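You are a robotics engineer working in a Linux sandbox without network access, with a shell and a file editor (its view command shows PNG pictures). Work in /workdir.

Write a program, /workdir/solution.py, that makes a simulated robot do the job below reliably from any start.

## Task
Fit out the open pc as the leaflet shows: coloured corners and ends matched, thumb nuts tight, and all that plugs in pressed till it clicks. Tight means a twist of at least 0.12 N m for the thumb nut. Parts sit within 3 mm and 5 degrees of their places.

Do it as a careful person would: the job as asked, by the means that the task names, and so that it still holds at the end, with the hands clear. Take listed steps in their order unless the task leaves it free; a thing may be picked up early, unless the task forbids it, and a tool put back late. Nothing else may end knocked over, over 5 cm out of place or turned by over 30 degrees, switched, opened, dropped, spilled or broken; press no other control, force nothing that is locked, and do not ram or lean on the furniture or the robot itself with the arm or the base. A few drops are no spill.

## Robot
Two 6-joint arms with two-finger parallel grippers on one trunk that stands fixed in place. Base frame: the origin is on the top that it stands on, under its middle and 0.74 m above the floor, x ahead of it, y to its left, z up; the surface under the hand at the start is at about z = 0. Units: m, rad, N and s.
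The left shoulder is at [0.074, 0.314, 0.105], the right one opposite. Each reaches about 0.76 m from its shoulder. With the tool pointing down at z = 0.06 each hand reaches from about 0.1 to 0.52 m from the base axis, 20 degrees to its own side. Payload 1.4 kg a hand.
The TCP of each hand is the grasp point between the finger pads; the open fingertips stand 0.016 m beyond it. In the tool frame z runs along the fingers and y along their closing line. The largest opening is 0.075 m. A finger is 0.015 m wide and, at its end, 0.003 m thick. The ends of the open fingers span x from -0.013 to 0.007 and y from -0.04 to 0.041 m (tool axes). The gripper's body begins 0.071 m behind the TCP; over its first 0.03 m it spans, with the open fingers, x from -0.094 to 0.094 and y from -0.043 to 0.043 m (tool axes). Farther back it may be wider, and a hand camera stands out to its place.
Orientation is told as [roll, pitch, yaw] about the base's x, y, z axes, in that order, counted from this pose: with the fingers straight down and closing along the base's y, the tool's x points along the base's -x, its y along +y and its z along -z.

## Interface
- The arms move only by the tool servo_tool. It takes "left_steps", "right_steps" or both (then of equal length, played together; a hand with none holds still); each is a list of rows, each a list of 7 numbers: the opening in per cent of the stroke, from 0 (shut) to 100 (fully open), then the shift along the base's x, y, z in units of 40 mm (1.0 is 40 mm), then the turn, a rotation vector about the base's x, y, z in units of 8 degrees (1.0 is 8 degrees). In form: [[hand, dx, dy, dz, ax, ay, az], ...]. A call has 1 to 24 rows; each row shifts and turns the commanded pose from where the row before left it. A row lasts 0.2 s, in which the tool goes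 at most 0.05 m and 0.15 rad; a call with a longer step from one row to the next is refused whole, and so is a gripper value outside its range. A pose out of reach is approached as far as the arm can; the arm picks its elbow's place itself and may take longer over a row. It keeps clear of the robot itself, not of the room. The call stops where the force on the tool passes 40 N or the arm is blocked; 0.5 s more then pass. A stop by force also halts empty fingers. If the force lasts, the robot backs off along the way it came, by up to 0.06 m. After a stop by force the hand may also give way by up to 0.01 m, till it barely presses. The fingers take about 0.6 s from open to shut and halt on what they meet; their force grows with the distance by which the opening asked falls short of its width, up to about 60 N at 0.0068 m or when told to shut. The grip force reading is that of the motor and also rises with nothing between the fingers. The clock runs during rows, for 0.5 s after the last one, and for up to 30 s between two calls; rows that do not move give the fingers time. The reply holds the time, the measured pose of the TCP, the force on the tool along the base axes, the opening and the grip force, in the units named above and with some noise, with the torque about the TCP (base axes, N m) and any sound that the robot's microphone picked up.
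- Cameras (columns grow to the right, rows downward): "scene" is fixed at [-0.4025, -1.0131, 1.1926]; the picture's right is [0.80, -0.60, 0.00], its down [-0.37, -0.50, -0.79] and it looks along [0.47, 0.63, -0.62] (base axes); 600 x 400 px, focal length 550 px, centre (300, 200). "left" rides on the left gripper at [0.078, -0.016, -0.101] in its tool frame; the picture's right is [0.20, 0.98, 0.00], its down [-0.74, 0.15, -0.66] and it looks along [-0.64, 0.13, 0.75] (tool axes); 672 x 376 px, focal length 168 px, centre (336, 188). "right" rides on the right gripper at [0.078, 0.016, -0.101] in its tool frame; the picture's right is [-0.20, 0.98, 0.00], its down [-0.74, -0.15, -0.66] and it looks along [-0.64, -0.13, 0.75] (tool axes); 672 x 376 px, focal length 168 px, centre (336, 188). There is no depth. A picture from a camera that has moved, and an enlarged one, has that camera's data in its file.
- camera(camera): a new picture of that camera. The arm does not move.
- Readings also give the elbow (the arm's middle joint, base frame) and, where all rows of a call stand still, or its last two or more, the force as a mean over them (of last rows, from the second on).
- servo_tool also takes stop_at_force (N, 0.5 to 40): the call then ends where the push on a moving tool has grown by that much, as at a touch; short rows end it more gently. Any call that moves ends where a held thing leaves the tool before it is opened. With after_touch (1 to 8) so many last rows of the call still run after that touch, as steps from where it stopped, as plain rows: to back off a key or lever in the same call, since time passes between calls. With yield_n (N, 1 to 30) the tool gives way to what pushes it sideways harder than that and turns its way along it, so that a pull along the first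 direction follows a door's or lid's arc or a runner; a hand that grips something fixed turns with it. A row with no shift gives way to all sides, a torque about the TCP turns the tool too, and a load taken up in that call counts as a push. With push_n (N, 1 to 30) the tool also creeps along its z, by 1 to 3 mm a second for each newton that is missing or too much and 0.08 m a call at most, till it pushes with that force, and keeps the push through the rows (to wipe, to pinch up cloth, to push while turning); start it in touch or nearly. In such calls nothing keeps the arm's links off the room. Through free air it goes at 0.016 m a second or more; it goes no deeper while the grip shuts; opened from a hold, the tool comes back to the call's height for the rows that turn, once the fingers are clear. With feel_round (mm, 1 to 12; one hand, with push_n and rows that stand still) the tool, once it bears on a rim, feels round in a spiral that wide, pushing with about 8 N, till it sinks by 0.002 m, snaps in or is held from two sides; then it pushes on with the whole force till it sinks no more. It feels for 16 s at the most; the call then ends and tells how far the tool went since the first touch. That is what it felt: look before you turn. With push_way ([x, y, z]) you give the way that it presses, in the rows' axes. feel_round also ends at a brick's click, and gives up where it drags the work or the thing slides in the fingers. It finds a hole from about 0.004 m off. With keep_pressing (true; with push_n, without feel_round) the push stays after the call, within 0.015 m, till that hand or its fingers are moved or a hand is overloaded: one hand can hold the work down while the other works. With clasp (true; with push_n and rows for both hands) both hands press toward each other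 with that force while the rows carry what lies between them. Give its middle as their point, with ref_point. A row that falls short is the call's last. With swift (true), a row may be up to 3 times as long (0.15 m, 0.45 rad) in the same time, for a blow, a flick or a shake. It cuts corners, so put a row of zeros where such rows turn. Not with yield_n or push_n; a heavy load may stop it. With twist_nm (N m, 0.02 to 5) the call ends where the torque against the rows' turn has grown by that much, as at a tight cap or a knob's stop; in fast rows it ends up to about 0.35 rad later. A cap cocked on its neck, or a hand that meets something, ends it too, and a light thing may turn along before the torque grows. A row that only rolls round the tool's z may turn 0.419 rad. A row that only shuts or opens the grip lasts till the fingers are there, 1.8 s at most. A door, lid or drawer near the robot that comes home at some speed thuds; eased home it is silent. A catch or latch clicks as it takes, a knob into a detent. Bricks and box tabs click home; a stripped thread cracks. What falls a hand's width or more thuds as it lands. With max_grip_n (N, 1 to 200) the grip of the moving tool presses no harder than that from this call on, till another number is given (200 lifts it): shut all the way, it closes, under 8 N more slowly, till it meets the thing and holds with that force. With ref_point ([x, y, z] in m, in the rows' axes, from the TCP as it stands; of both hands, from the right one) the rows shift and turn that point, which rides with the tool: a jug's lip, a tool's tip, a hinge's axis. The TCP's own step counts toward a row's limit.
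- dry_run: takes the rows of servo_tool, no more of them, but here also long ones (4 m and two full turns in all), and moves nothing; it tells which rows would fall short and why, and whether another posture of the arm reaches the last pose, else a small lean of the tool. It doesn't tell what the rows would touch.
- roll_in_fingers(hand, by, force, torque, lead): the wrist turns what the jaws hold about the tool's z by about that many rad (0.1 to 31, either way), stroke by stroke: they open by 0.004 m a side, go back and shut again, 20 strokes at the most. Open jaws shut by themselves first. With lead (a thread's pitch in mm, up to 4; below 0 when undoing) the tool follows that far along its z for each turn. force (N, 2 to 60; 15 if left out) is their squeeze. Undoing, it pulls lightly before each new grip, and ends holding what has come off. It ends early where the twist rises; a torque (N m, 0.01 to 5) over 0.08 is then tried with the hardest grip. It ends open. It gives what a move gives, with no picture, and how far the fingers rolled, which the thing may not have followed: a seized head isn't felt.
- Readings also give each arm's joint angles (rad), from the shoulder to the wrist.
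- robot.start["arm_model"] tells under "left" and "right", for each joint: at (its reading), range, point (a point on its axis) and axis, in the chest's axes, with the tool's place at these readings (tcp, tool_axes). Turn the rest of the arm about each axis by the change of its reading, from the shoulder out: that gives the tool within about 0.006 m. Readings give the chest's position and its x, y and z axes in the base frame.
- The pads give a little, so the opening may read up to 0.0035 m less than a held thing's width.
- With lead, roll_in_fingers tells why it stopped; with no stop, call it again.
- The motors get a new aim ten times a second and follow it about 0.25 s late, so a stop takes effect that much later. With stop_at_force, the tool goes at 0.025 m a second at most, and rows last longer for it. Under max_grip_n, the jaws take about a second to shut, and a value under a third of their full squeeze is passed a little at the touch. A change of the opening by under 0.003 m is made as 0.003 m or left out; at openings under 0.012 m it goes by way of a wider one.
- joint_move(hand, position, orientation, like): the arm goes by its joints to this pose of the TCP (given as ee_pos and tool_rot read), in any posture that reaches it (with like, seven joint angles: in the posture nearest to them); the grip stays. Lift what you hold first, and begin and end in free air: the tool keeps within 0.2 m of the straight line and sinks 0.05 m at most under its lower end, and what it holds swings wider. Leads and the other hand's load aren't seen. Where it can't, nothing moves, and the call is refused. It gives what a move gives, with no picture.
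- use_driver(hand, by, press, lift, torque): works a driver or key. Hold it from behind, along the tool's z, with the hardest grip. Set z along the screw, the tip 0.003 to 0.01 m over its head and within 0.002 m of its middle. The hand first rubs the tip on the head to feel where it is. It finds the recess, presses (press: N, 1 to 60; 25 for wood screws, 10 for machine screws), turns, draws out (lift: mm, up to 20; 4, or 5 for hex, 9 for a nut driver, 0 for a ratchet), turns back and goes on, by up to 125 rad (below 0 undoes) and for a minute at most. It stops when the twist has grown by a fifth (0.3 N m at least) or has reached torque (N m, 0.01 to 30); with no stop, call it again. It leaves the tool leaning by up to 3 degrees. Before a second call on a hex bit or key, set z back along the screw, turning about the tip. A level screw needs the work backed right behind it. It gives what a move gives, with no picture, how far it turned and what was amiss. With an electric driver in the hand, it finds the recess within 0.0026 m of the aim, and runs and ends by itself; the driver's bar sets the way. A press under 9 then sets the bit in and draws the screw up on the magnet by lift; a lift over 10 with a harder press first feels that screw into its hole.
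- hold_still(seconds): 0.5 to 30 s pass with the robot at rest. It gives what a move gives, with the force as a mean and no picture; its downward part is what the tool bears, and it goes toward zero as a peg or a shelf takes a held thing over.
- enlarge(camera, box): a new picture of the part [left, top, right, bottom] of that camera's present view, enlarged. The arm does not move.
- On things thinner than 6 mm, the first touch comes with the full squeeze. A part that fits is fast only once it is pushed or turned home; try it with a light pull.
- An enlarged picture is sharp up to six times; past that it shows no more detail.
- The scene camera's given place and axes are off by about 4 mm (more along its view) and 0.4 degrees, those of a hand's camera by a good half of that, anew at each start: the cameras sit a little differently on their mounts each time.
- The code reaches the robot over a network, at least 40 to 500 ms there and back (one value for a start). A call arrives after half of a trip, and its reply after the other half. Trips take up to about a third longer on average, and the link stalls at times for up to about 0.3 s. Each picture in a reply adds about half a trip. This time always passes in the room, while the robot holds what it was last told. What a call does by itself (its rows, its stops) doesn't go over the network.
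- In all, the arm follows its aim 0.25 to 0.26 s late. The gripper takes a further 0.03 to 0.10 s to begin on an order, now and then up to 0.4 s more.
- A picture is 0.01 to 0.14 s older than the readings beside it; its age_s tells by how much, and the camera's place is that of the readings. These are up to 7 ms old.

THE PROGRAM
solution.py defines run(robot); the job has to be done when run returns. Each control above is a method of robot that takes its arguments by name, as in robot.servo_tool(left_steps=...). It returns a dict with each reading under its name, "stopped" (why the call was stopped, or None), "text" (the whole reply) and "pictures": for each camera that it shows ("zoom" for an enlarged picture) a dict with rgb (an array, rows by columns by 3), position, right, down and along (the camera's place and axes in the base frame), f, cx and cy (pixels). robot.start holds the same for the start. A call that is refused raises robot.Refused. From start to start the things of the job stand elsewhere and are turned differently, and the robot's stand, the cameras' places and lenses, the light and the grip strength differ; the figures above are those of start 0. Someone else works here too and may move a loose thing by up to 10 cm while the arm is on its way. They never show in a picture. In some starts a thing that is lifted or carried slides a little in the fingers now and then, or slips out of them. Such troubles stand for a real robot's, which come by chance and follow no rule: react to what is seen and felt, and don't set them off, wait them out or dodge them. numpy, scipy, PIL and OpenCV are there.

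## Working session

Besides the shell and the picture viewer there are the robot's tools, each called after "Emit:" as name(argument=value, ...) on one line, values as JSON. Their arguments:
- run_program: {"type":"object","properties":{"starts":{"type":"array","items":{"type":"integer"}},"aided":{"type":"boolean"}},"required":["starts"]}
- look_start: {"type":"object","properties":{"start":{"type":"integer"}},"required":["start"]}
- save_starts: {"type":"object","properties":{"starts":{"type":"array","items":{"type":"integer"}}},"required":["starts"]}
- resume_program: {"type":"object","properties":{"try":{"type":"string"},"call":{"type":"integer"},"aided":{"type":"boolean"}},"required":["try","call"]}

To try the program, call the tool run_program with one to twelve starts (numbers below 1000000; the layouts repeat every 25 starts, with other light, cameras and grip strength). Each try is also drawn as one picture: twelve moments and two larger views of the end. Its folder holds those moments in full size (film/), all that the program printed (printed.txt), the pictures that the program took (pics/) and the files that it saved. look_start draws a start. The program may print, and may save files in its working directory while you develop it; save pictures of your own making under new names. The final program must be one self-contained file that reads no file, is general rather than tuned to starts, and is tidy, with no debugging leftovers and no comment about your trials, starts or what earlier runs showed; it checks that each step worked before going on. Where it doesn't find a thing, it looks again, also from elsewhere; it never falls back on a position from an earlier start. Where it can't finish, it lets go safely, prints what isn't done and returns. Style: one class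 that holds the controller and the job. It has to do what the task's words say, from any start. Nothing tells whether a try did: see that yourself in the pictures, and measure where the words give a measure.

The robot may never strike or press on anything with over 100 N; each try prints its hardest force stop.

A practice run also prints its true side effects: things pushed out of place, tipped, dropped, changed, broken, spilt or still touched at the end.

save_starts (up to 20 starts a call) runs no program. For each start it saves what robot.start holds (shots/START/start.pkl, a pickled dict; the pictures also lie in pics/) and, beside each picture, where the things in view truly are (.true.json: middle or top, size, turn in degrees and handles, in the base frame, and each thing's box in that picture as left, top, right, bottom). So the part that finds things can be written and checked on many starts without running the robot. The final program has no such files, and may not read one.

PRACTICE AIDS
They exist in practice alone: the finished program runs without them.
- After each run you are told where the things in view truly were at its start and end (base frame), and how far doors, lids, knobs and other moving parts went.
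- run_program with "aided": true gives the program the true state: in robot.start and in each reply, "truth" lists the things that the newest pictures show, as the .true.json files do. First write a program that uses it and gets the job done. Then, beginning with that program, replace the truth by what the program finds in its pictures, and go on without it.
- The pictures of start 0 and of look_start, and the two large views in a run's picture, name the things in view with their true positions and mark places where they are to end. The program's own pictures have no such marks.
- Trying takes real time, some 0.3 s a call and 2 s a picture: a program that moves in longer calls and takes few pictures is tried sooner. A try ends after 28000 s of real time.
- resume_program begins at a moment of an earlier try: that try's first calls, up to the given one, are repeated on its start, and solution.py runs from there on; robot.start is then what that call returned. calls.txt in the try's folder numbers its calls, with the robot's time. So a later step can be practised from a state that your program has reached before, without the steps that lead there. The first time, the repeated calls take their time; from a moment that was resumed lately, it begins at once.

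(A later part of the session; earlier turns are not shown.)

```bash
cd /workdir; cat src/m_hand.py
```

```text
    # ------------------------------------------------------------ handling the parts

    def grasp(self, arm, part, grip):
        """Shuts the fingers and checks that the part is between them."""
        opening = arm.opening
        for _ in range(3):
            self.grip(arm, 0)
            if arm.width < grip.width:
                break
        trace('closed width %.1f for %.1f' % (arm.width / MM, grip.width / MM), level=1 if abs(arm.width - grip.width + MM) > MM else 2)  #dbg
        widest = max(grip.width, grip.opening - 2 * SLACK) + (4.5 * MM if grip.width > 0.02 else 2.5 * MM)
        if not max(grip.width - 5.5 * MM, 0.6 * MM if grip.width > THIN else -MM) < arm.width < widest:
            self.grip(arm, opening)
            self.miss(part, "was missed by the fingers")
        arm.load = Record(part=part, pose=inverse(grip.pose), width=grip.width, sure=False)

    def miss(self, part, why):
        """Gives up a try at a part; after two of them it is looked for anew."""
        part.misses += 1
        if part.misses > 1 and not any(arm.load for arm in self.arms):
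            self.lose(part, why, doubted=True)
        raise Trouble(f"the {part.kind.name} {why}")

    def release(self, arm):
        load, arm.load = arm.load, None
        load.part.pose = self.tool(arm) @ load.pose
        self.grip(arm, max(load.width, arm.width) + 2 * SLACK)

    def way_in(self, arm, part, tool):
        """The shift back from a grip on a part along which the open hand comes to it most freely."""
        upward = unit(UP - tool[:3, Y] * tool[Z, Y])
        ways = unit(np.array([upward, upward - tool[:3, Z], -tool[:3, Z]]))
        shifts = ways[:, None] * np.linspace(0.25, 1, 7)[:, None] * HOVER
        tools = shifted(tool, shifts.reshape(-1, 3))
        joints = self.solve(arm, tools)
        room = np.minimum(self.room(arm, joints, arm.opening),
                          room_to_hand(apply(inverse(tools) @ part.pose, part.kind.skin), arm.opening).min(1))
        reached = np.minimum.accumulate(self.reach(arm, joints).reshape(3, -1) > 0.015, 1)
        worth = np.minimum(np.minimum.accumulate(room.reshape(3, -1), 1), 3.5 * MM) + 0.1 * shifts[..., Z]
        return shifts.reshape(-1, 3)[np.where(reached, worth, -1).argmax()]

    def take(self, arm, part, grip):
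        """Picks a part up, unless a close look shows it to lie otherwise."""
        self.chart()
        self.park(self.other(arm))
        self.grip(arm, grip.opening)
        self.chart(part)
        back = self.way_in(arm, part, part.pose @ grip.approach)
        self.chart()
        self.go_near(arm, shifted(part.pose @ grip.approach, back))
        lay = self.inspect(arm, part)
        if lay is None:
            return
        self.chart(part)
        tool = lay @ grip.approach
        self.steer(arm, shifted(tool, 0.75 * back), 1.5 * MM)
        tips = apply(part.pose @ grip.approach, fingertips(arm.opening))
        low = apply(part.pose, part.kind.skin)[:, Z].max() < tips[:, Z].min() + 0.014
        beyond = 4 * MM * (low and room_over(self.levels, tips, 9).min() < 4 * MM)
        if self.creep(arm, shifted(tool, -beyond * unit(back)), 8 * MM) > 3.5 * MM + beyond:
            self.miss(part, "could not be got at")
        if beyond:
            self.relax(arm)
        self.grasp(arm, part, grip)
        self.withdraw(arm, HOVER * UP, 3)
        if arm.width > grip.width + 1.5 * MM:
            arm.load.pose = inverse(grip.approach)
        found = self.check_load(arm)
        if grip.width <= THIN:
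            view = self.look_over(arm, part.shape, lay, 0.02)
            if fit([view], part.shape, lay, doubt(1, 2), self.scene()).found > found:
                self.creep(arm, tool, 8 * MM)
                self.release(arm)
                self.miss(part, "did not come up")
        part.misses = 0

    def shove(self, arm, part, tool, shift):
        """Sets the shut fingertips down in this pose and slides a part along with them, unless it lies otherwise."""
        self.chart()
        self.park(self.other(arm))
        self.grip(arm, 0)
        before = part.pose
        self.go_near(arm, shifted(tool, 0.5 * HOVER * UP))
        lay = self.inspect(arm, part)
        if lay is None:
            return
        tool = shifted(tool, apply(lay, part.shape.middle) - apply(before, part.shape.middle))
        if self.creep(arm, shifted(tool, -7 * MM * UP), 5 * MM) > 11 * MM:
            self.miss(part, "could not be got at")
        start = self.tool(arm)
        joints = self.solve(arm, shifted(start, np.linspace(0, 1, 9)[:, None] * shift))
        leads = FRICTION / STIFFNESS * np.tanh(np.gradient(joints, axis=0) / 0.003)
        leads += deflection(arm.side, joints, 2 * unit(shift) - 4 * UP)
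        try:
            self.glide(arm, joints + leads, 0.15)
        finally:
            trace('shoved', (self.tool(arm) - start)[:3, 3] / MM, 'of', shift / MM, 'F', arm.force)  #dbg
            part.pose = shifted(part.pose, (self.tool(arm) - start)[:3, 3] * [1, 1, 0])
        self.relax(arm)
        self.withdraw(arm, 1.5 * HOVER * UP, 3)
        self.inspect(arm, part)

    def set_down(self, arm, frame):
        """Stands the held part on the table."""
        self.chart()
        self.park(self.other(arm))
        self.go_near(arm, shifted(frame @ inverse(arm.load.pose), 0.5 * HOVER * UP))
        self.check_load(arm)
        if self.creep(arm, shifted(frame @ inverse(arm.load.pose), -4 * MM * UP), 5 * MM) > 11 * MM:
            raise Trouble(f"something lies where the {arm.load.part.kind.name} was to be set down")
        self.relax(arm)
        self.release(arm)
        self.withdraw(arm, HOVER * UP)

    def put_down(self, arm):
        """Lays the held part on the table, on a side of its own if the grip allows."""
        load, part = arm.load, arm.load.part
        self.chart()
        part.kind = tumbled(part.kind)
        hanging = spin(Y, np.array([-30, 0, 30]) * DEG) @ DOWNWARD @ load.pose[:3, :3]
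        turns = spin(Z, np.arange(8)[:, None] * 45 * DEG) @ np.r_[part.kind.rests, hanging]
        points = apply(pose(turns.reshape(-1, 3, 3)), part.shape.skin)
        feet = np.c_[points.mean(1)[:, :2], points[..., Z].min(1)]
        spots = self.free_spots(length(part.shape.high - part.shape.low) / 2, 5, least=-1)
        frames = pose(turns.reshape(-1, 3, 3), spots[:, None] - feet).reshape(-1, 4, 4)
        shaky = 10 * (np.arange(turns.shape[1]) >= len(part.kind.rests)) + 60 * np.ptp(points[:turns.shape[1], :, Z], axis=1)
        costs = self.rate_picks(arm, part.kind, frames, grip_of(load)).reshape(-1, len(shaky)) + shaky
        if np.isinf(costs.min()):
            raise Trouble(f"there is no place to put the {part.kind.name} down")
        self.set_down(arm, frames[costs.argmin()])

    def hand_over(self, giver, joints, grip):
        """Passes the held part to the other hand."""
        taker, part = self.other(giver), giver.load.part
        self.chart()
        self.park(taker)
        self.grip(taker, grip.opening)
        self.go_near(giver, self.links(giver, joints).tool)
        before = giver.load.pose
        self.check_load(giver, witness=True)
        if length(apply(giver.load.pose @ grip.pose, PAD) - apply(before @ grip.pose, PAD)) > 6 * MM:
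            return
        frame = self.feel_load(giver)
        self.go_near(taker, frame @ grip.pose @ BACK)
        for back in (0.6, 0):
            self.feel_load(giver)
            view = self.look_over(taker, part.shape, frame, 0.02)
            spread = about(pose(position=-part.shape.middle), doubt(0.6, 3 if back else 1.5))
            seen = home_in([view], part.shape, frame, spread, [], self.random, 0.3)
            trace('offer found %.2f' % seen.found, steps(frame, seen.pose))  #dbg
            shot([view], part.shape, seen.pose, [], 'offer')  #dbg
            frame = seen.pose if seen.found > 0.2 else frame
            if self.creep(taker, frame @ grip.pose @ pose(position=[0, 0, -back * HOVER]), 8 * MM) > 3 * MM:
                raise Trouble(f"the {taker.name} hand could not get at the {part.kind.name}")
        self.grasp(taker, part, grip)
        self.release(giver)
        self.withdraw(giver, -HOVER * self.tool(giver)[:3, Z])
        self.glide(giver, self.route(giver, self.parking(giver)) or [giver.joints])
        self.check_load(taker)

    def insert(self, arm, seat):
        """Brings the held part over its seat and fits it, unless a look shows that its grip won't do."""
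        load, part, kind = arm.load, arm.load.part, arm.load.part.kind
        self.chart()
        self.park(self.other(arm))
        costs = lambda: self.rate_seats(arm, kind, self.seat_poses(kind, seat), grip_of(load))[:, 0]
        turn = costs().argmin()
        place = pose(position=seat) @ kind.turns[turn]
        self.go_near(arm, holding(load, self.pc.pose @ place, kind.entry + 0.012))
        hands = self.post_witness(arm, part.shape, shifted(self.pc.pose @ place, kind.entry * UP))
        if len(hands) == 1 and not load.sure:
            return self.show_load(arm)
        seen = self.sight_seat(hands, place)
        if np.isinf(costs()[turn]):
            return
        self.steer(arm, holding(load, seen, kind.entry + 0.007), 1.5 * MM)
        clicks = self.clicks
        seen = self.push_home(hands, place)
        self.release(arm)
        part.pose = self.pc.pose @ place @ inverse(seen) @ part.pose
        self.withdraw(arm, 0.7 * HOVER * UP, 3)
        if kind.clicks and self.clicks <= clicks:
            self.lose(part, "came out again")
        height = 0 if kind.clicks else self.check_seated(hands, part, place)
        part.seat, part.pose = seat, shifted(self.pc.pose @ place, (height if kind.proud else 0) * UP)

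    def push_home(self, hands, place):
        """Feels the held part into its place and presses it; gives the place as the hand's readings have it."""
        arm, clicks = hands[0], self.clicks
        load, kind = arm.load, arm.load.part.kind
        seen, pecks, strays = self.sight_seat(hands, place), list(PECKS), 0
        aim = lambda: shifted(seen, seen[:3, :2] @ pecks[0])
        height = lambda: apply(inverse(seen) @ self.tool(arm) @ load.pose, load.part.shape.foot)[:, Z].max()
        deep = kind.entry > 0.01
        while pecks:
            self.steer(arm, holding(load, aim(), kind.entry + 0.003), 0.5 * MM, [1, 1, 0.25])
            self.creep(arm, holding(load, aim(), -3 * MM), 3 * MM)
            trace('touch', steps(seen, self.tool(arm) @ load.pose), 'F', arm.force, 'click' if self.clicks > clicks else '')  #dbg
            if deep and 0.5 * (kind.entry + kind.proud) < height() < kind.entry + 2.5 * MM:
                self.stir(arm)
                self.creep(arm, holding(load, aim(), -3 * MM), 3 * MM)
                trace('stirred', steps(seen, self.tool(arm) @ load.pose), 'F', arm.force, 'click' if self.clicks > clicks else '')  #dbg
            if self.clicks > clicks:
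                self.relax(arm)
                return seen
            if not deep or height() > 0.4 * (kind.entry + kind.proud):
                seen = self.sight_seat(hands, place)
            rise, miss = height(), (aim() - self.tool(arm) @ load.pose)[:3, 3] * [1, 1, 0]
            trace('  seen', steps(seen, self.tool(arm) @ load.pose), 'height %.1f' % (rise / MM), 'peck', pecks[0] / MM)  #dbg
            on_aim = length(miss) < (0.8 + 0.25 * strays) * MM
            shallow = not deep and rise < kind.entry + 2.5 * MM and (kind.clicks or strays or len(pecks) < len(PECKS))
            if rise < 0.65 * kind.entry + 0.2 * kind.proud or (on_aim and shallow):
                self.press(arm, kind.force, 3 * miss / max(length(miss), 0.8 * MM), clicks)
                if self.clicks > clicks or not kind.clicks:
                    return seen
                on_aim = True
            else:
                self.relax(arm)
            pecks, strays = (pecks[1:], 0) if on_aim or strays > 2 else (pecks, strays + 1)
            self.withdraw(arm, (kind.entry + 4 * MM - min(rise, kind.entry)) * UP, 2)
            if on_aim:
                seen = self.sight_seat(hands, place)
        raise Trouble(f"the {kind.name} does not go home")

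    # ------------------------------------------------------------ the thumb nuts

    def plan_strokes(self, nut):
        """The arm that can turn a nut farthest in one grip, and the tool's poses on that stroke in the nut's axes."""
        self.chart(nut)
        turns = pose(spin(Z, np.arange(0, -360, -10) * DEG), [0, 0, 0.0295])
        best = Record(worth=0)
        for arm, tilt in itertools.product(self.arms, range(0, 41, 8)):
            grips = turns @ pose(spin(Y, -tilt * DEG) @ DOWNWARD) @ pose(position=[0, 0, -TIP])
            costs = self.rate(arm, self.pc.pose @ pose(position=nut.seat) @ grips, np.full(36, 0.016), np.full(36, 0.033), 0.02)
            order = np.roll(np.arange(36), -costs.argmax())
            run = max(np.split(order, np.nonzero(np.isinf(costs[order]))[0]), key=len)[1:]
            run = run[max(len(run) - 18, 0) // 2:][:18]
            worth = (len(run) - 1) * (1 - tilt / 55) - costs[run].mean() if len(run) > 3 else 0
            if worth > best.worth:
                best = Record(worth=worth, arm=arm, grips=grips[run])
        if best.worth == 0:
            raise Trouble("no way was found to turn the thumb nut")
        trace('strokes', best.arm.name, 'tilt %.0f' % (math.acos(-best.grips[0][Z, Z]) / DEG), 'run', len(best.grips))  #dbg
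        return best.arm, best.grips

    def stroke(self, arm, tools, twist):
        """Grips a nut, turns it through these poses and goes back open; gives the angle and whether the twist stopped it."""
        start, joints = self.tool(arm), self.solve(arm, tools)
        if length((tools[0] - start)[:3, 3] * [1, 1, 0.7]) > 2.5 * MM:
            self.steer(arm, tools[0], 1.5 * MM, [1, 1, 0.6])
        leads = np.linspace(1, 1.5, len(joints))[:, None] * deflection(arm.side, joints, -2.5 * UP)
        leads[-1] = 0
        arm.opening = 0
        reply = self.send(arm, np.r_[[arm.aim], self.paced(arm, (joints + leads)[1:])], twist_nm=twist)
        tight, width, end = "torque" in str(reply["halt"]), arm.width, self.tool(arm)
        reached = length(gap(tools, end)[:, :3]).argmin()
        trace('stroke %.0f' % (length(gap(start, end)[:3]) / DEG), 'w %.1f tq' % (width / MM), arm.torque[2] * 1e3, 'F', arm.force, (start - tools[0])[:3, 3] / MM, (end - tools[reached])[:3, 3] / MM, 'tight' if tight else reply['halt'] or '', level=1.5)  #dbg
        if not tight:
            self.unhindered(arm, reply)
        if abs(width - 0.0155) > 3 * MM:
            raise Trouble("the fingers missed the thumb nut")
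        arm.opening = 0.033
        back = self.solve(arm, shifted(tools[reached::-1], np.minimum(np.arange(reached, -1, -1), 2)[:, None] * MM * UP))
        self.unhindered(arm, self.send(arm, np.r_[[arm.aim], self.paced(arm, back + arm.trim)], 1))
        if reached > 2:
            self.learn(arm, tools[0])
        return length(gap(start, end)[:3]), tight

    def tighten(self, nut):
        """Screws a nut down on its stud; tells whether it is tight."""
        arm, grips = self.plan_strokes(nut)
        place = pose(position=nut.seat)
        left = max(gap(self.pc.pose @ place, nut.pose)[5], 0)
        self.chart()
        self.park(self.other(arm))
        self.grip(arm, 0.033)
        self.go_near(arm, shifted(self.pc.pose @ place @ grips[0], (left + 0.018) * UP))
        seen = self.as_read(self.seat_views([arm], nut, place)[0], place)
        tools = lambda: shifted(seen, max(left, 0) * UP) @ grips
        stops = 0
        try:
            if self.creep(arm, tools()[0], 8 * MM) > 4 * MM:
                raise Trouble("the fingers met something over the thumb nut")
            while stops < 2 and left > -3 * MM:
                angle, tight = self.stroke(arm, tools(), TIGHT if left > -MM else 0.8 * TIGHT)
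                left -= PITCH * max(angle, 0.5) / (2 * math.pi)
                stops = stops + 1 if tight else 0
        finally:
            self.grip(arm, 0.033)
        trace('tightened: left %.1f stops %d' % (left / MM, stops))  #dbg
        self.withdraw(arm, 0.7 * HOVER * UP)
        nut.pose = shifted(self.pc.pose @ place, max(left, 0) * UP)
        hands = self.post_witness(arm, nut.shape, nut.pose)
        height = self.check_seated(hands, nut, place)
        nut.pose = shifted(self.pc.pose @ place, max(height, 0) * UP)
        return height < 1.8 * MM and stops == 2
```

```bash
cd /workdir; cat src/d_vision.py src/d_vision2.py
```

```text
# ---------------------------------------------------------------- seeing shapes

def project(view, points):
    """Pixels (from the picture's corner) of points given in the camera's axes."""
    depth = np.maximum(points[..., 2:], 1e-3)
    return points[..., :2] / depth * view.f + view.centre


def rays(view, pixels):
    flat = (np.asarray(pixels, float) - view.centre) / view.f
    return np.concatenate([flat, np.ones(flat.shape[:-1] + (1,))], -1)


def sample(image, pixels):
    """The image's values at rows of pixels."""
    at = (pixels - 0.5).astype(np.float32)
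    values = cv2.remap(image, at[..., 0], at[..., 1], cv2.INTER_LINEAR, borderMode=cv2.BORDER_REPLICATE)
    return values.astype(np.float32)


def tones(rgb, white):
    """Log brightness and log colour ratios, all zero for the table's own grey."""
    scaled = np.log(rgb / white.astype(np.float32) + 0.08) - np.float32(math.log(1.08))
    red, green, blue = scaled[..., 0], scaled[..., 1], scaled[..., 2]
    return np.stack([(red + green + blue) / 3, red - green, blue - green], -1)


def likeness(tone, paint):
    """How well tones match a paint, from 0 to 1."""
    spec = PAINT_TABLE[paint]
    off = ((tone[..., 0] - spec[..., 0]) / spec[..., 3]) ** 2
    off += ((tone[..., 1] - spec[..., 1]) ** 2 + (tone[..., 2] - spec[..., 2]) ** 2) / spec[..., 4] ** 2
    return 1 / (1 + (off / 3) ** 2)


def cast(view, scene, pixels):
    """What the pixels see of a scene, a list of (shape, its pose in the camera's axes)."""
    direction = rays(view, pixels)
    count = len(direction)
    hit = Record(depth=np.full(count, np.inf), thing=np.full(count, -1), solid=np.full(count, -1),
                 paint=np.zeros(count, int), normal=np.zeros((count, 3)))
    for index, (shape, frame) in enumerate(scene):
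        eye = inverse(frame)[:3, 3]
        local = direction @ frame[:3, :3]
        corners = apply(frame, shape.corners)
        flat = project(view, corners)
        low, high = flat.min(1), flat.max(1)
        inside = ((pixels[:, 0] >= low[:, :1]) & (pixels[:, 0] <= high[:, :1])
                  & (pixels[:, 1] >= low[:, 1:]) & (pixels[:, 1] <= high[:, 1:]))
        for k in np.nonzero(inside.any(1) & (corners[..., 2].max(1) > 0))[0]:
            chosen, solid = np.nonzero(inside[k])[0], shape.solids[k]
            slope = local[chosen] @ solid.planes[:, :3].T
            slope[np.abs(slope) < 1e-12] = 1e-12
            reach = -(solid.planes[:, :3] @ eye + solid.planes[:, 3]) / slope
            entry = np.where(slope < 0, reach, -np.inf)
            near, far = entry.max(1), np.where(slope > 0, reach, np.inf).min(1)
            won = (near <= far) & (near > 0) & (near < hit.depth[chosen])
            chosen = chosen[won]
            hit.depth[chosen], hit.thing[chosen], hit.solid[chosen] = near[won], index, k
            hit.paint[chosen] = solid.paint
            hit.normal[chosen] = solid.planes[entry[won].argmax(1), :3] @ frame[:3, :3].T
    return hit


def outline(view, scene, most=500, spacing=7.0):
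    """Points on the edges of the scene's first shape that show in the view, with the paints beside them."""
    shape, frame = scene[0]
    ends = apply(frame, shape.ends)
    normals = shape.normals @ frame[:3, :3].T
    facing = np.einsum("eij,ej->ei", normals, unit(ends.mean(1))) < 0
    smooth = np.einsum("ej,ej->e", normals[:, 0], normals[:, 1]) > 0.8
    wanted = np.where(smooth, facing[:, 0] != facing[:, 1], facing.any(1))
    index = np.nonzero(wanted & (ends[..., 2].max(1) > 0.02))[0]
    flat = project(view, np.concatenate([ends[index, :, :2], np.maximum(ends[index, :, 2:], 0.02)], -1))
    counts = np.minimum(np.linalg.norm(flat[:, 1] - flat[:, 0], axis=1) / spacing, 400)
    counts = (counts + (index * 0.618) % 1).astype(int)
    edge = np.repeat(index, counts)
    part = (np.arange(len(edge)) - np.repeat(np.cumsum(counts) - counts, counts) + 0.5) / np.repeat(counts, counts)
    points = ends[edge, 0] + part[:, None] * (ends[edge, 1] - ends[edge, 0])
    pixels = project(view, points)
    keep = np.nonzero((points[:, 2] > 0.02) & (pixels > 5).all(1) & (pixels < view.size - 5).all(1))[0]
    keep = keep[::max(1, len(keep) // (3 * most))]
    edge, points, pixels = edge[keep], points[keep], pixels[keep]
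    along = unit(project(view, points + 1e-4 * unit(ends[edge, 1] - ends[edge, 0])) - pixels)
    across = along[:, ::-1] * [1, -1]
    hit = cast(view, scene, np.concatenate([pixels + k * across for k in (-2.5, -0.3, 0.3, 2.5)]))
    depth, thing, solid, paint = (a.reshape(4, -1) for a in (hit.depth, hit.thing, hit.solid, hit.paint))
    normal = hit.normal.reshape(4, -1, 3)
    flush = np.abs(depth[1:3] - points[:, 2]) < 1.5 * MM
    seen = ((thing[1:3] == 0) & (solid[1:3] == shape.owner[edge]) & flush).any(0)
    seen &= (depth[1:3] > points[:, 2] - 1.5 * MM).all(0)
    plain = (paint[0] == paint[1]) & (paint[2] == paint[3])
    crease = (normal[1] * normal[2]).sum(1) < 0.7
    keep = np.nonzero(seen & plain & ((paint[1] != paint[2]) | crease))[0]
    if len(keep) > most:
        keep = keep[np.linspace(0, len(keep) - 1, most).astype(int)]
    return Record(local=apply(inverse(frame), points[keep]), pixels=pixels[keep], across=across[keep],
                  along=along[keep], paints=paint[1:3, keep].T, edge=edge[keep])


def find_edges(view, marks, reach, most=4):
    """For each outline point the likeliest picture edges across it: their offsets and merits."""
    steps = np.arange(-reach - 4, reach + 5)
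    line = marks.pixels[:, None] + steps[:, None] * marks.across[:, None]
    profile = sum(sample(view.rgb, line + k * marks.along[:, None]) for k in (-2.0, 0.0, 2.0)) / 3
    slope = np.linalg.norm(profile[:, 5:-3] - profile[:, 3:-5], axis=2)
    before = tones((profile[:, 1:-7] + profile[:, 2:-6]) / 2, view.white)
    after = tones((profile[:, 6:-2] + profile[:, 7:-1]) / 2, view.white)
    change = after - before
    contrast = np.minimum(np.linalg.norm(change, axis=2), 2.5 * slope / (profile[:, 4:-4].mean(2) + 12))
    first, second = marks.paints[:, :1], marks.paints[:, 1:]
    merit = contrast ** 2 / (contrast ** 2 + 0.15 ** 2) * likeness(before, first) * likeness(after, second)
    expected = PAINT_TABLE[second, :3] - PAINT_TABLE[first, :3]
    expected[..., 0] *= np.abs(expected[..., 0]) > 0.7
    size = np.linalg.norm(expected, axis=2)
    agree = (change * expected).sum(2) / (size + 1e-6) / (np.linalg.norm(change, axis=2) + 1e-6)
    known = (first > 0) & (second > 0) & (size > 0.3)
    merit *= np.where(known, np.clip(0.25 + 1.5 * agree, 0.03, 1), 1)
    peak = np.zeros(slope.shape, bool)
    peak[:, 1:-1] = (slope[:, 1:-1] >= slope[:, :-2]) & (slope[:, 1:-1] > slope[:, 2:])
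    merit *= peak & (line[:, 4:-4] > 2).all(2) & (line[:, 4:-4] < view.size - 2).all(2)
    best = np.clip(np.argsort(-merit, 1)[:, :most], 1, slope.shape[1] - 2)
    left, mid, right = (np.take_along_axis(slope, best + k, 1) for k in (-1, 0, 1))
    offset = best - reach + np.clip(0.5 * (left - right) / np.minimum(left - 2 * mid + right, -1e-6), -0.5, 0.5)
    return offset, np.take_along_axis(merit, best, 1)


def edge_motion(view, frame, marks):
    """Pixels that each outline point moves across its edge per step of the shape in its own axes."""
    points = apply(frame, marks.local)
    depth = points[:, 2:]
    pull = np.c_[marks.across, -(marks.across * points[:, :2]).sum(1, keepdims=True) / depth] * view.f / depth
    pull = pull @ frame[:3, :3]
    return np.c_[np.cross(marks.local, pull), pull]


def fit(views, shape, guess, spread, others=(), rounds=3, most=400):
    """Lays a shape's edges on those of the views.

    guess is its pose and spread the covariance of a step from there; others are shapes with poses
    that may hide it or lie behind it. Gives the pose, what the views tell of it, and the share of
    its edges that were found."""
    prior = np.linalg.inv(spread)
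    frame, unsure = guess, spread
    out = Record(pose=guess, information=np.zeros((6, 6)), found=0.0, count=0)
    for turn in range(rounds):
        rows, offsets, merits = [], [], []
        for view in views:
            to_camera = inverse(view.pose)
            scene = [(s, to_camera @ f) for s, f in [(shape, frame), *view.own, *others]]
            marks = outline(view, scene, most)
            if len(marks.edge) < 6:
                continue
            motion = edge_motion(view, scene[0][1], marks)
            sway = np.sqrt(np.einsum("ni,ij,nj->n", motion, unsure, motion))
            reach = int(np.clip(2.5 * np.percentile(sway, 80) + 3, 6, 70))
            offset, merit = find_edges(view, marks, reach, 6)
            rows.append(motion)
            offsets.append(offset)
            merits.append(merit)
        if not rows:
            return out
        motion, offset, merit = np.concatenate(rows), np.concatenate(offsets), np.concatenate(merits)
        step, information, found = settle(motion, offset, merit, prior, gap(guess, frame), unsure, turn == 0)
        frame = nudged(frame, step)
        out = Record(pose=frame, information=information, found=found, count=len(motion))
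        if turn > 0 and np.abs(motion @ step).max() < 1.0:
            break
        moved = np.outer(step, step) * 0.1
        unsure = np.linalg.inv(prior + information / 25) + moved
    return out


def settle(motion, offset, merit, prior, drift, unsure, search):
    """The step that brings most outline points onto good edges, tried from several beginnings."""
    sway = math.sqrt(np.einsum("ni,ij,nj->", motion, unsure, motion) / len(motion))
    steps = np.zeros((1, 6))
    if search and sway > 1.5:
        root = np.linalg.cholesky(unsure)
        _, modes = np.linalg.eigh(root.T @ motion.T @ motion @ root)
        grid = np.linspace(-2.6, 2.6, int(np.clip(2.2 * sway, 7, 27)) // 2 * 2 + 1)
        trial = np.array(list(itertools.product(grid, grid))) @ (root @ modes[:, -2:]).T
        some = slice(None, None, max(1, len(motion) // 150))
        miss = offset[some] - (trial @ motion[some].T)[..., None]
        score = (merit[some] / (1 + (miss / max(2.0, 0.25 * sway)) ** 2)).max(2).mean(1)
        score = score.reshape(len(grid), -1).astype(np.float32)
        tops = np.nonzero((score >= cv2.dilate(score, np.ones((3, 3)))).ravel())[0]
        steps = np.r_[steps, trial[tops[np.argsort(-score.ravel()[tops])[:4]]]]
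    share = min(1.0, 40 / len(motion))
    width = max(0.4 * sway, 2.0)
    for _ in range(16):
        miss = offset - (steps @ motion.T)[..., None]
        pull = merit * np.exp(-0.5 * (miss / width) ** 2)
        total = pull.sum(2) + 0.12
        weight = pull.sum(2) / total * share / width ** 2
        target = (pull * miss).sum(2) / total * share / width ** 2
        information = (motion.T * weight[:, None]) @ motion
        slope = target @ motion - (steps + drift) @ prior
        steps = steps + np.linalg.solve(information + prior, slope[..., None])[..., 0]
        width = max(0.75 * width, 1.0)
    miss = offset - (steps @ motion.T)[..., None]
    found = (merit * np.exp(-0.5 * (miss / 1.5) ** 2)).max(2).mean(1)
    best = np.argmax(found - 0.004 * np.einsum("si,ij,sj->s", steps + drift, prior, steps + drift))
    return steps[best], information[best], float(found[best])



def root(information, floor):
    """Weights for a step, from what is known of it and the least doubt that remains."""
    return np.linalg.cholesky(np.linalg.inv(np.linalg.inv(information + np.eye(6)) + floor)).T


def on_level(view, pixels, height):
    """Where the rays of these pixels reach this height."""
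    direction = rays(view, pixels) @ view.pose[:3, :3].T
    return view.pose[:3, 3] + direction * (height - view.pose[2, 3]) / np.minimum(direction[:, 2:], -1e-3)


def shown(view, points):
    """The share of these points that lie in the view."""
    pixels = project(view, apply(inverse(view.pose), points))
    return ((pixels > 0) & (pixels < view.size)).all(-1).mean(-1)


def table_colour(views):
    """The colour in which a camera shows the grey table, from the pixels that look at its near part."""
    colours = []
    for view in views:
        ends = on_level(view, pixel_grid(view.size, 6).reshape(-1, 2), 0)
        colours.append(view.rgb[3::6, 3::6].reshape(-1, 3)[(np.abs(ends[:, :2] - [0.24, 0]) < [0.22, 0.6]).all(1)])
    colours = np.concatenate(colours).astype(np.float32)
    white = np.full(3, 140.0)
    for brightness, colour in ((0.8, 0.25), (0.6, 0.15), (0.5, 0.08), (0.4, 0.05)):
        tone = tones(colours, white)
        white = np.median(colours[(np.abs(tone[:, 0]) < brightness) & (length(tone[:, 1:]) < colour)], 0)
    return white


# ---------------------------------------------------------------- finding shapes

PROBES = 40
SEARCH_ORDER = ["red", "blue", "green", "metal", "slate", "black", "yellow"]
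DIRECTIONS = np.array([(math.sqrt(1 - z * z) * math.cos(2.4 * k), math.sqrt(1 - z * z) * math.sin(2.4 * k), z)
                       for k, z in enumerate(np.linspace(-0.99, 0.99, 80))])


def pixel_grid(size, step):
    return np.stack(np.meshgrid(*[np.arange(step / 2, n, step) for n in size]), -1)


def template(shape, direction):
    """What a shape shows from one side: points on its faces, just outside it, and on and along its edges."""
    if direction not in shape.templates:
        extent = length(shape.high - shape.low)
        distance = max(0.3, 1.5 * extent)
        camera = pose(axes_from(-DIRECTIONS[direction], [1, 2, 3]), shape.middle + distance * DIRECTIONS[direction])
        view = Record(f=260 * distance / extent, centre=np.full(2, 150.0), size=np.full(2, 300))
        scene = [(shape, inverse(camera))]
        pixels = pixel_grid(view.size, 5).reshape(-1, 2)
        hit = cast(view, scene, pixels)
        painted = np.nonzero(hit.paint)[0]
        painted = painted[np.argsort(hit.paint[painted], kind="stable")]
        weights = np.cumsum(np.bincount(hit.paint)[hit.paint[painted]] ** -0.55)
        faces = painted[np.searchsorted(weights, (np.arange(PROBES) + 0.5) / PROBES * weights[-1])]
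        marks = outline(view, scene, 400, 3.0)
        pick = lambda among: among[np.linspace(0, len(among) - 1, PROBES).astype(int)]
        beyond = cast(view, scene, np.concatenate([marks.pixels + k * marks.across for k in (-3, 3)])).thing < 0
        rim = pick(np.nonzero(beyond)[0])
        rim, outward = rim % len(marks.edge), np.where(rim < len(marks.edge), -1, 1)[:, None]
        edges = np.r_[rim[::2], pick(np.arange(len(marks.edge)))[::2]]
        along = unit(np.diff(shape.ends[marks.edge[edges]], axis=1)[:, 0])
        shape.templates[direction] = (
            np.r_[apply(camera, rays(view, pixels[faces]) * hit.depth[faces, None]),
                  marks.local[rim] + (3 * MM + 0.02 * extent) * outward * marks.across[rim] @ camera[:3, :2].T,
                  marks.local[edges], marks.local[edges] + MM * along].astype(np.float32),
            np.r_[hit.paint[faces], marks.paints[rim].max(1)])
    return shape.templates[direction]


def sketch(view, step=2):
< truncated lines 282-325 >
...verse(view.pose), corners)
        steep = unit(view.pose[:3, 3] - middles)[:, Z]
        worth[k] = read_layers(view, local)[2].mean(1) * np.minimum(view.f / np.abs(local[:, 0, Z]) / 600, 1) * (0.4 + steep)
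    worth *= worth >= np.sort(worth, 0)[-min(most, len(views))]
    total, weight = np.zeros(len(frames)), np.full(len(frames), 0.15)
    for view, own in zip(views, worth):
        chosen = np.nonzero(own > 0.1)[0]
        if len(chosen) == 0:
            continue
        seen = (inverse(view.pose) @ frames[chosen]).astype(np.float32)
        sides, index = np.unique(((inverse(seen)[:, :3, 3] - shape.middle) @ DIRECTIONS.T).argmax(1), return_inverse=True)
        points, paints = (np.array(column)[index] for column in zip(*[template(shape, side) for side in sides]))
        values, pixels, shows = read_layers(view, apply(seen, points))
        face, rim, edge, ahead = (slice(k * PROBES, (k + 1) * PROBES) for k in range(4))
        like = likeness(values[:, :2 * PROBES], paints)
        dx, dy = np.moveaxis(pixels[:, ahead] - pixels[:, edge], -1, 0)
        run = (values[:, edge, 3] * (dx * dx - dy * dy) + values[:, edge, 4] * 2 * dx * dy) / (dx * dx + dy * dy + 1e-9)
        spill = like[:, rim] * (1 - likeness(np.zeros(3), paints[:, rim]))
        colour, spill, run = ((value * shows[:, part]).sum(1) / (shows[:, part].sum(1) + 2)
                              for value, part in ((like[:, face], face), (spill, rim), (run, edge)))
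        share = own[chosen] * shows.mean(1)
        total[chosen] += share * colour ** 1.5 * (1 - 0.7 * spill) * (0.2 + np.maximum(run, -0.1))
        weight[chosen] += share
    return total / weight


def hints(views, paint, allowed, random, count):
    """Rays through pixels of this paint that nothing known explains and that end at allowed places."""
    eyes, ways = [], []
    for view in views:
        rows, columns = np.nonzero(view.odd)
        like = likeness(view.layers[rows, columns].astype(np.float32), paint) > 0.6
        rows, columns = rows[like], columns[like]
        pixels = np.c_[columns, rows][random.permutation(len(rows))[:3000]] + 0.5
        pixels = pixels[allowed(on_level(view, pixels, 0.02))]
        ways.append(rays(view, pixels) @ view.pose[:3, :3].T)
        eyes.append(np.tile(view.pose[:3, 3], (len(pixels), 1)))
    eyes, ways = np.concatenate(eyes), np.concatenate(ways)
    chosen = random.integers(len(eyes), size=count) if len(eyes) else []
    return eyes[chosen], ways[chosen]


def thin_out(frames, costs, points, count, apart):
    """Indices of the cheapest poses, no two of which put these points in nearly the same places."""
    left, kept = cheapest(costs)[:1500], []
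    ends = apply(frames, points)
    while len(left) and len(kept) < count:
        kept.append(left[0])
        left = left[length(ends[left] - ends[left[0]]).max(1) > apart]
    return np.array(kept, int)


def search(views, kind, allowed, random, tries=6000):
    """Poses at which the sketches may show this kind of thing, with their scores, the best first."""
    shape, frames = kind.shape, []
    for paint in kind.marks:
        eyes, ways = hints(views, PAINT_NAMES.index(paint), allowed, random, tries * max(kind.leans, 1) // len(kind.marks))
        own = skin([s for s in shape.solids if PAINT_NAMES[s.paint] == paint], 4 * MM)
        turn = spin(Z, random.uniform(-math.pi, math.pi, len(eyes))) @ random.choice(kind.rests, len(eyes))
        lean = random.normal(size=(len(eyes), 3)) * random.choice([(0,), (0.12,), (0.05, 0.15, 0.45)][kind.leans], (len(eyes), 1))
        turn = exp_rot(lean) @ turn if len(eyes) else turn
        floor = (shape.bulk[0].points @ turn[:, Z].T).min(0) - random.choice(kind.heights, len(eyes)) * MM
        marks = np.einsum("nij,nj->ni", turn, random.choice(own, len(eyes)))
        ends = eyes + ways * ((marks[:, Z] - floor - eyes[:, Z]) / np.minimum(ways[:, Z], -1e-3))[:, None]
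        frames.append(pose(turn, ends - marks))
    frames = np.concatenate(frames)
    frames = frames[allowed(apply(frames, shape.middle))]
    if len(frames) == 0:
        return frames, np.zeros(0)
    scores = resemblance(views, shape, frames, 3)
    size = length(shape.high - shape.low)
    for keep, brood, sway in ((150, 8, 1), (80, 12, 0.8), (50, 16, 0.6), (30, 20, 0.45), (20, 24, 0.3), (16, 24, 0.2)):
        best = thin_out(frames, -scores, [shape.low, shape.high], keep, 0.008 + 0.2 * size * sway)
        parents = np.repeat(frames[best], brood, 0)
        steps = random.normal(size=(len(parents), 6)) * sway * (random.random((len(parents), 6)) < 0.6)
        turn = exp_rot(steps[:, :3] * [0.15 * kind.leans, 0.15 * kind.leans, 0.2]) @ parents[:, :3, :3]
        middles = apply(parents, shape.middle) + steps[:, 3:] * (0.003 + 0.04 * size) * [1, 1, 0.5]
        young = pose(turn, middles - turn @ shape.middle)
        young[:, Z, 3] -= apply(young, shape.bulk[0].points)[..., Z].min(1) - np.clip(
            apply(young, shape.bulk[0].points)[..., Z].min(1), -2 * MM, (max(kind.heights) + 2) * MM)
        frames = np.r_[frames[best], young[allowed(middles)]]
        scores = resemblance(views, shape, frames)
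    best = thin_out(frames, -scores, [shape.low, shape.high], 30, 0.008)
    return frames[best], scores[best]


def about(frame, spread):
    """The covariance of a step in a frame's own axes, from that of a step of its parent."""
    back = frame[:3, :3].T
    carry = np.block([[back, np.zeros((3, 3))], [-back @ np.cross(np.eye(3), frame[:3, 3]), back]])
    return carry @ spread @ carry.T


def resting(frame, point, degrees, millimetres):
    """The covariance of a step in a frame's own axes, from spreads in the room's axes at a point of it."""
    return about(pose(frame[:3, :3], -frame[:3, :3] @ point), doubt(degrees, millimetres))


def turned(frame, point, angle):
    """The frame turned about the upright line through one of its points."""
    pivot = pose(position=apply(frame, point))
    return pivot @ pose(spin(Z, angle)) @ inverse(pivot) @ frame


def mistakable(kind, frame):
    """The poses for which this one is easily taken: the same thing turned round, or after a fall turned over."""
    shape = kind.shape
    if kind.leans > 1 and not kind.round:
        sides = [np.delete(shape.high - shape.low, axis) for axis in (X, Y, Z)]
        turns = [spin(axis, k * math.pi / 2) for axis in (X, Y, Z) for k in (1, 2, 3)
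                 if k == 2 or sides[axis].max() < 1.4 * sides[axis].min()]
        return [frame @ pose(turn, shape.middle - turn @ shape.middle) for turn in turns]
    marked = np.concatenate([s.points for s in shape.solids if PAINT_NAMES[s.paint] == kind.marks[0]])
    pivots = [shape.middle] + [(marked.min(0) + marked.max(0)) / 2] * int(shape.high[X] > 0.06)
    return [turned(frame, pivot, k * math.pi / 2) for pivot in pivots for k in kind.doubles]


def weigh(views, kind, guess, others, millimetres=4):
    """Fits a thing to each of the views that show it best; gives the mean pose and how well it fits."""
    shape = kind.shape
    middle = apply(guess, shape.middle)
    points = apply(guess, shape.skin[::len(shape.skin) // 24 + 1])
    worth = [read_layers(view.sketch, apply(inverse(view.pose), points))[2].mean() ** 2
             * min(1.5, view.f / length(middle - view.pose[:3, 3]) / 1000) for view in views]
    lean = 4 if kind.leans else 0.7
    spread = resting(guess, shape.middle, [lean, lean, 4], [millimetres, millimetres, 2.5])
    floor = resting(guess, shape.middle, 0.5, 2.0 if len(views) > 1 else 0.05)
    total, pull, found, weight = np.linalg.inv(spread) / 9, np.zeros(6), 0, 0.2
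    for k in np.argsort(worth)[::-1][:3]:
        if worth[k] > 0.15:
            result = fit([views[k]], shape, guess, spread, others, 3, 200)
            weights = root(result.information, floor)
            information = weights.T @ weights * result.found
            total, pull = total + information, pull + information @ gap(guess, result.pose)
            found, weight = found + worth[k] * result.found, weight + worth[k]
    frame = nudged(guess, np.linalg.solve(total, pull))
    look = resemblance([view.sketch for view in views], shape, frame[None])[0]
    return Record(pose=frame, found=found / weight, look=look, merit=found / weight * math.sqrt(max(look, 0)))


def plausible(shape, frame, things):
    """Whether a shape rests on the table or on one of the things, and lies inside none of them."""
    points = apply(frame, shape.middle + 0.6 * (shape.skin - shape.middle))
    corners = apply(frame, shape.skin)
    rests = corners[:, Z].min() < 5 * MM
    for thing in things:
        if length(apply(thing.pose, thing.shape.middle) - points[0]) < 0.3:
            back = inverse(thing.pose)
            margin = 2 * MM if thing.kind and len(thing.kind.seats) else -MM
            if (room_beside(thing.shape.solids, apply(back, points)) < margin).mean() > 0.25:
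                return False
            rests |= room_beside(thing.shape.bulk, apply(back, corners)).min() < 6 * MM
    return bool(rests)


def detect(views, kind, allowed, things, random, likely=(), doubted=()):
    """The likeliest thing of this kind that the views show and that is none of the known things, or None.

    What shows in the likely poses counts for more, and what shows at the doubted places for less."""
    scene, sightings = [(thing.shape, thing.pose) for thing in things], []
    marked = [(apply(frame, kind.shape.middle), 1.6) for frame in likely] + [(place, 0.8) for place in doubted]

    def consider(frames, count):
        for frame in itertools.islice((f for f in frames if plausible(kind.shape, f, things)), count):
            seen = weigh(views, kind, frame, scene)
            seen.pose = bedded(kind, seen.pose)
            middle = apply(seen.pose, kind.shape.middle)
            seen.merit *= math.prod(worth for place, worth in marked if length(middle - place) < 0.015)
            sightings.extend([seen] * plausible(kind.shape, seen.pose, things))
        sightings.sort(key=lambda seen: -seen.merit)

    for k in range(3):
        tried = np.array([apply(seen.pose, kind.shape.middle) for seen in sightings] + [9 * UP])
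        fresh = lambda points: allowed(points) & (length(points[:, None] - tried).min(1) > 0.04)
        consider(search([view.sketch for view in views], kind, fresh, random)[0], 5)
        consider(likely, 0 if k else len(likely))
        if sightings and sightings[0].merit > 0.33:
            break
    if sightings:
        consider(mistakable(kind, sightings[0].pose), 12)
    return sightings[0] if sightings and sightings[0].merit > 0.1 else None


def clutter(views, places):
    """How high things stand at these places that are neither the bare table nor known."""
    heights, standing = np.zeros(len(places)), np.arange(len(places))
    masks = [(cv2.erode(np.uint8(view.layers[..., 5] > 1), np.ones((5, 5))) > 0,
              cv2.erode(np.uint8(view.plain), np.ones((2, 2))) == 0) for view in views]
    for height in (0.005, 0.025, 0.045, 0.065, 0.085):
        seen, taken = np.zeros((2, len(standing)))
        for view, (unknown, marked) in zip(views, masks):
            local = apply(inverse(view.pose), places[standing] + height * UP)
            _, pixels, shows = read_layers(view, local)
            column, row = np.clip(pixels, 0, view.size - 1).astype(int).T
            weight = shows * unknown[row, column] * np.minimum(1, 0.3 / np.maximum(local[:, Z], 0.01)) ** 2
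            seen, taken = seen + weight, taken + weight * marked[row, column]
        standing = standing[taken > 0.8 * seen + 0.2]
        heights[standing] = height + 0.01
    return heights


def hunt(sketches, shape, guess, spread, random):
    """The poses, as far from a guess as spread allows, at which the sketches best show a shape."""
    scale = np.linalg.cholesky(spread).T
    steps = random.normal(size=(1500, 6)) * 1.2
    for keep, sway in ((60, 0.45), (40, 0.3), (20, 0.2), (10, 0.12), (3, 0)):
        frames = nudged(guess, steps @ scale)
        scores = resemblance(sketches, shape, frames) * np.exp(-0.008 * (steps ** 2).sum(1))
        kept = thin_out(frames, -scores, [shape.low, shape.high], keep, 0.03 * length(shape.high - shape.low))
        steps = np.r_[steps[kept], np.repeat(steps[kept], 14, 0) + random.normal(size=(14 * len(kept), 6)) * sway]
    return frames[kept]


def home_in(views, shape, guess, spread, others, random, enough=0.45, wider=1, clearly=1.1):
    """Fits a shape to the views; where its edges are not found at once, searches for a clearly better pose."""
    fits = [fit(views, shape, guess, spread, others, 5)]
    if fits[0].found >= enough:
        return fits[0]
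    coarse, spread = [sketch(view, 4) for view in views], spread * wider ** 2
    for view, own in zip(views, coarse):
        cover(own, view.own + others)
    fits += [fit(views, shape, frame, spread / 9, others, 5) for frame in hunt(coarse, shape, guess, spread, random)]
    looks = resemblance(coarse, shape, np.array([seen.pose for seen in fits]))
    merits = np.sqrt(np.maximum(looks, 0) + 0.02) * [seen.found for seen in fits]
    merits[0] *= clearly
    return fits[merits.argmax()]


def move_view(view, shift):
    view.pose, view.tool = shift @ view.pose, shift @ view.tool
    view.own = [(view.own[0][0], view.tool)] + view.own[1:]


def register(view, shape, frame, point, others, random):
    """Moves a view's camera so that a known shape shows in it at its pose, most truly near a point."""
    spread = resting(frame, apply(inverse(frame), point), [0.4, 0.4, 0.8], [3, 3, 2])
    seen = home_in([view], shape, frame, spread, others, random, 0.3, 1.5)
    shift = frame @ inverse(seen.pose)
    trace('   register', view.arm.name, 'found %.2f' % seen.found, log_rot(shift[:3, :3]) / DEG, (apply(shift, point) - point) / MM, level=1.5)  #dbg
    move_view(view, shift)
    return seen.found


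def bedded(kind, frame, slant=2 * DEG):
    """The pose with its tilt, up to slant, and its height put right, where such a thing would rest near there."""
    if kind.round:
        frame, slant = frame @ pose(spin(Z, math.atan2(-frame[Z, Y], -frame[Z, X]))), max(slant, 12 * DEG)
    ups, middle = kind.rests[:, Z], apply(frame, kind.shape.middle)
    up = frame[:3, :3] @ ups[(ups @ frame[Z, :3]).argmax()]
    if not kind.leans or up[Z] > math.cos(slant):
        turn = exp_rot(unit(np.cross(up, UP)) * math.acos(min(up[Z], 1))) @ frame[:3, :3]
        frame = pose(turn, middle - turn @ kind.shape.middle)
    lowest = apply(frame, kind.shape.bulk[0].points)[:, Z].min()
    rise = min(np.r_[0, kind.heights] * MM - lowest, key=abs)
    return shifted(frame, rise * UP) if lowest < 0 or abs(rise) < 4 * MM else frame


def aligned(kind, frame, like):
    """Of the poses in which a thing looks the same, the one nearest to like."""
    same = frame @ (kind.turns if len(kind.turns) <= 4 else pose(spin(Z, np.arange(360) * DEG)))
    return same[np.einsum("nij,ij->n", same[:, :3, :3], like[:3, :3]).argmax()]
```

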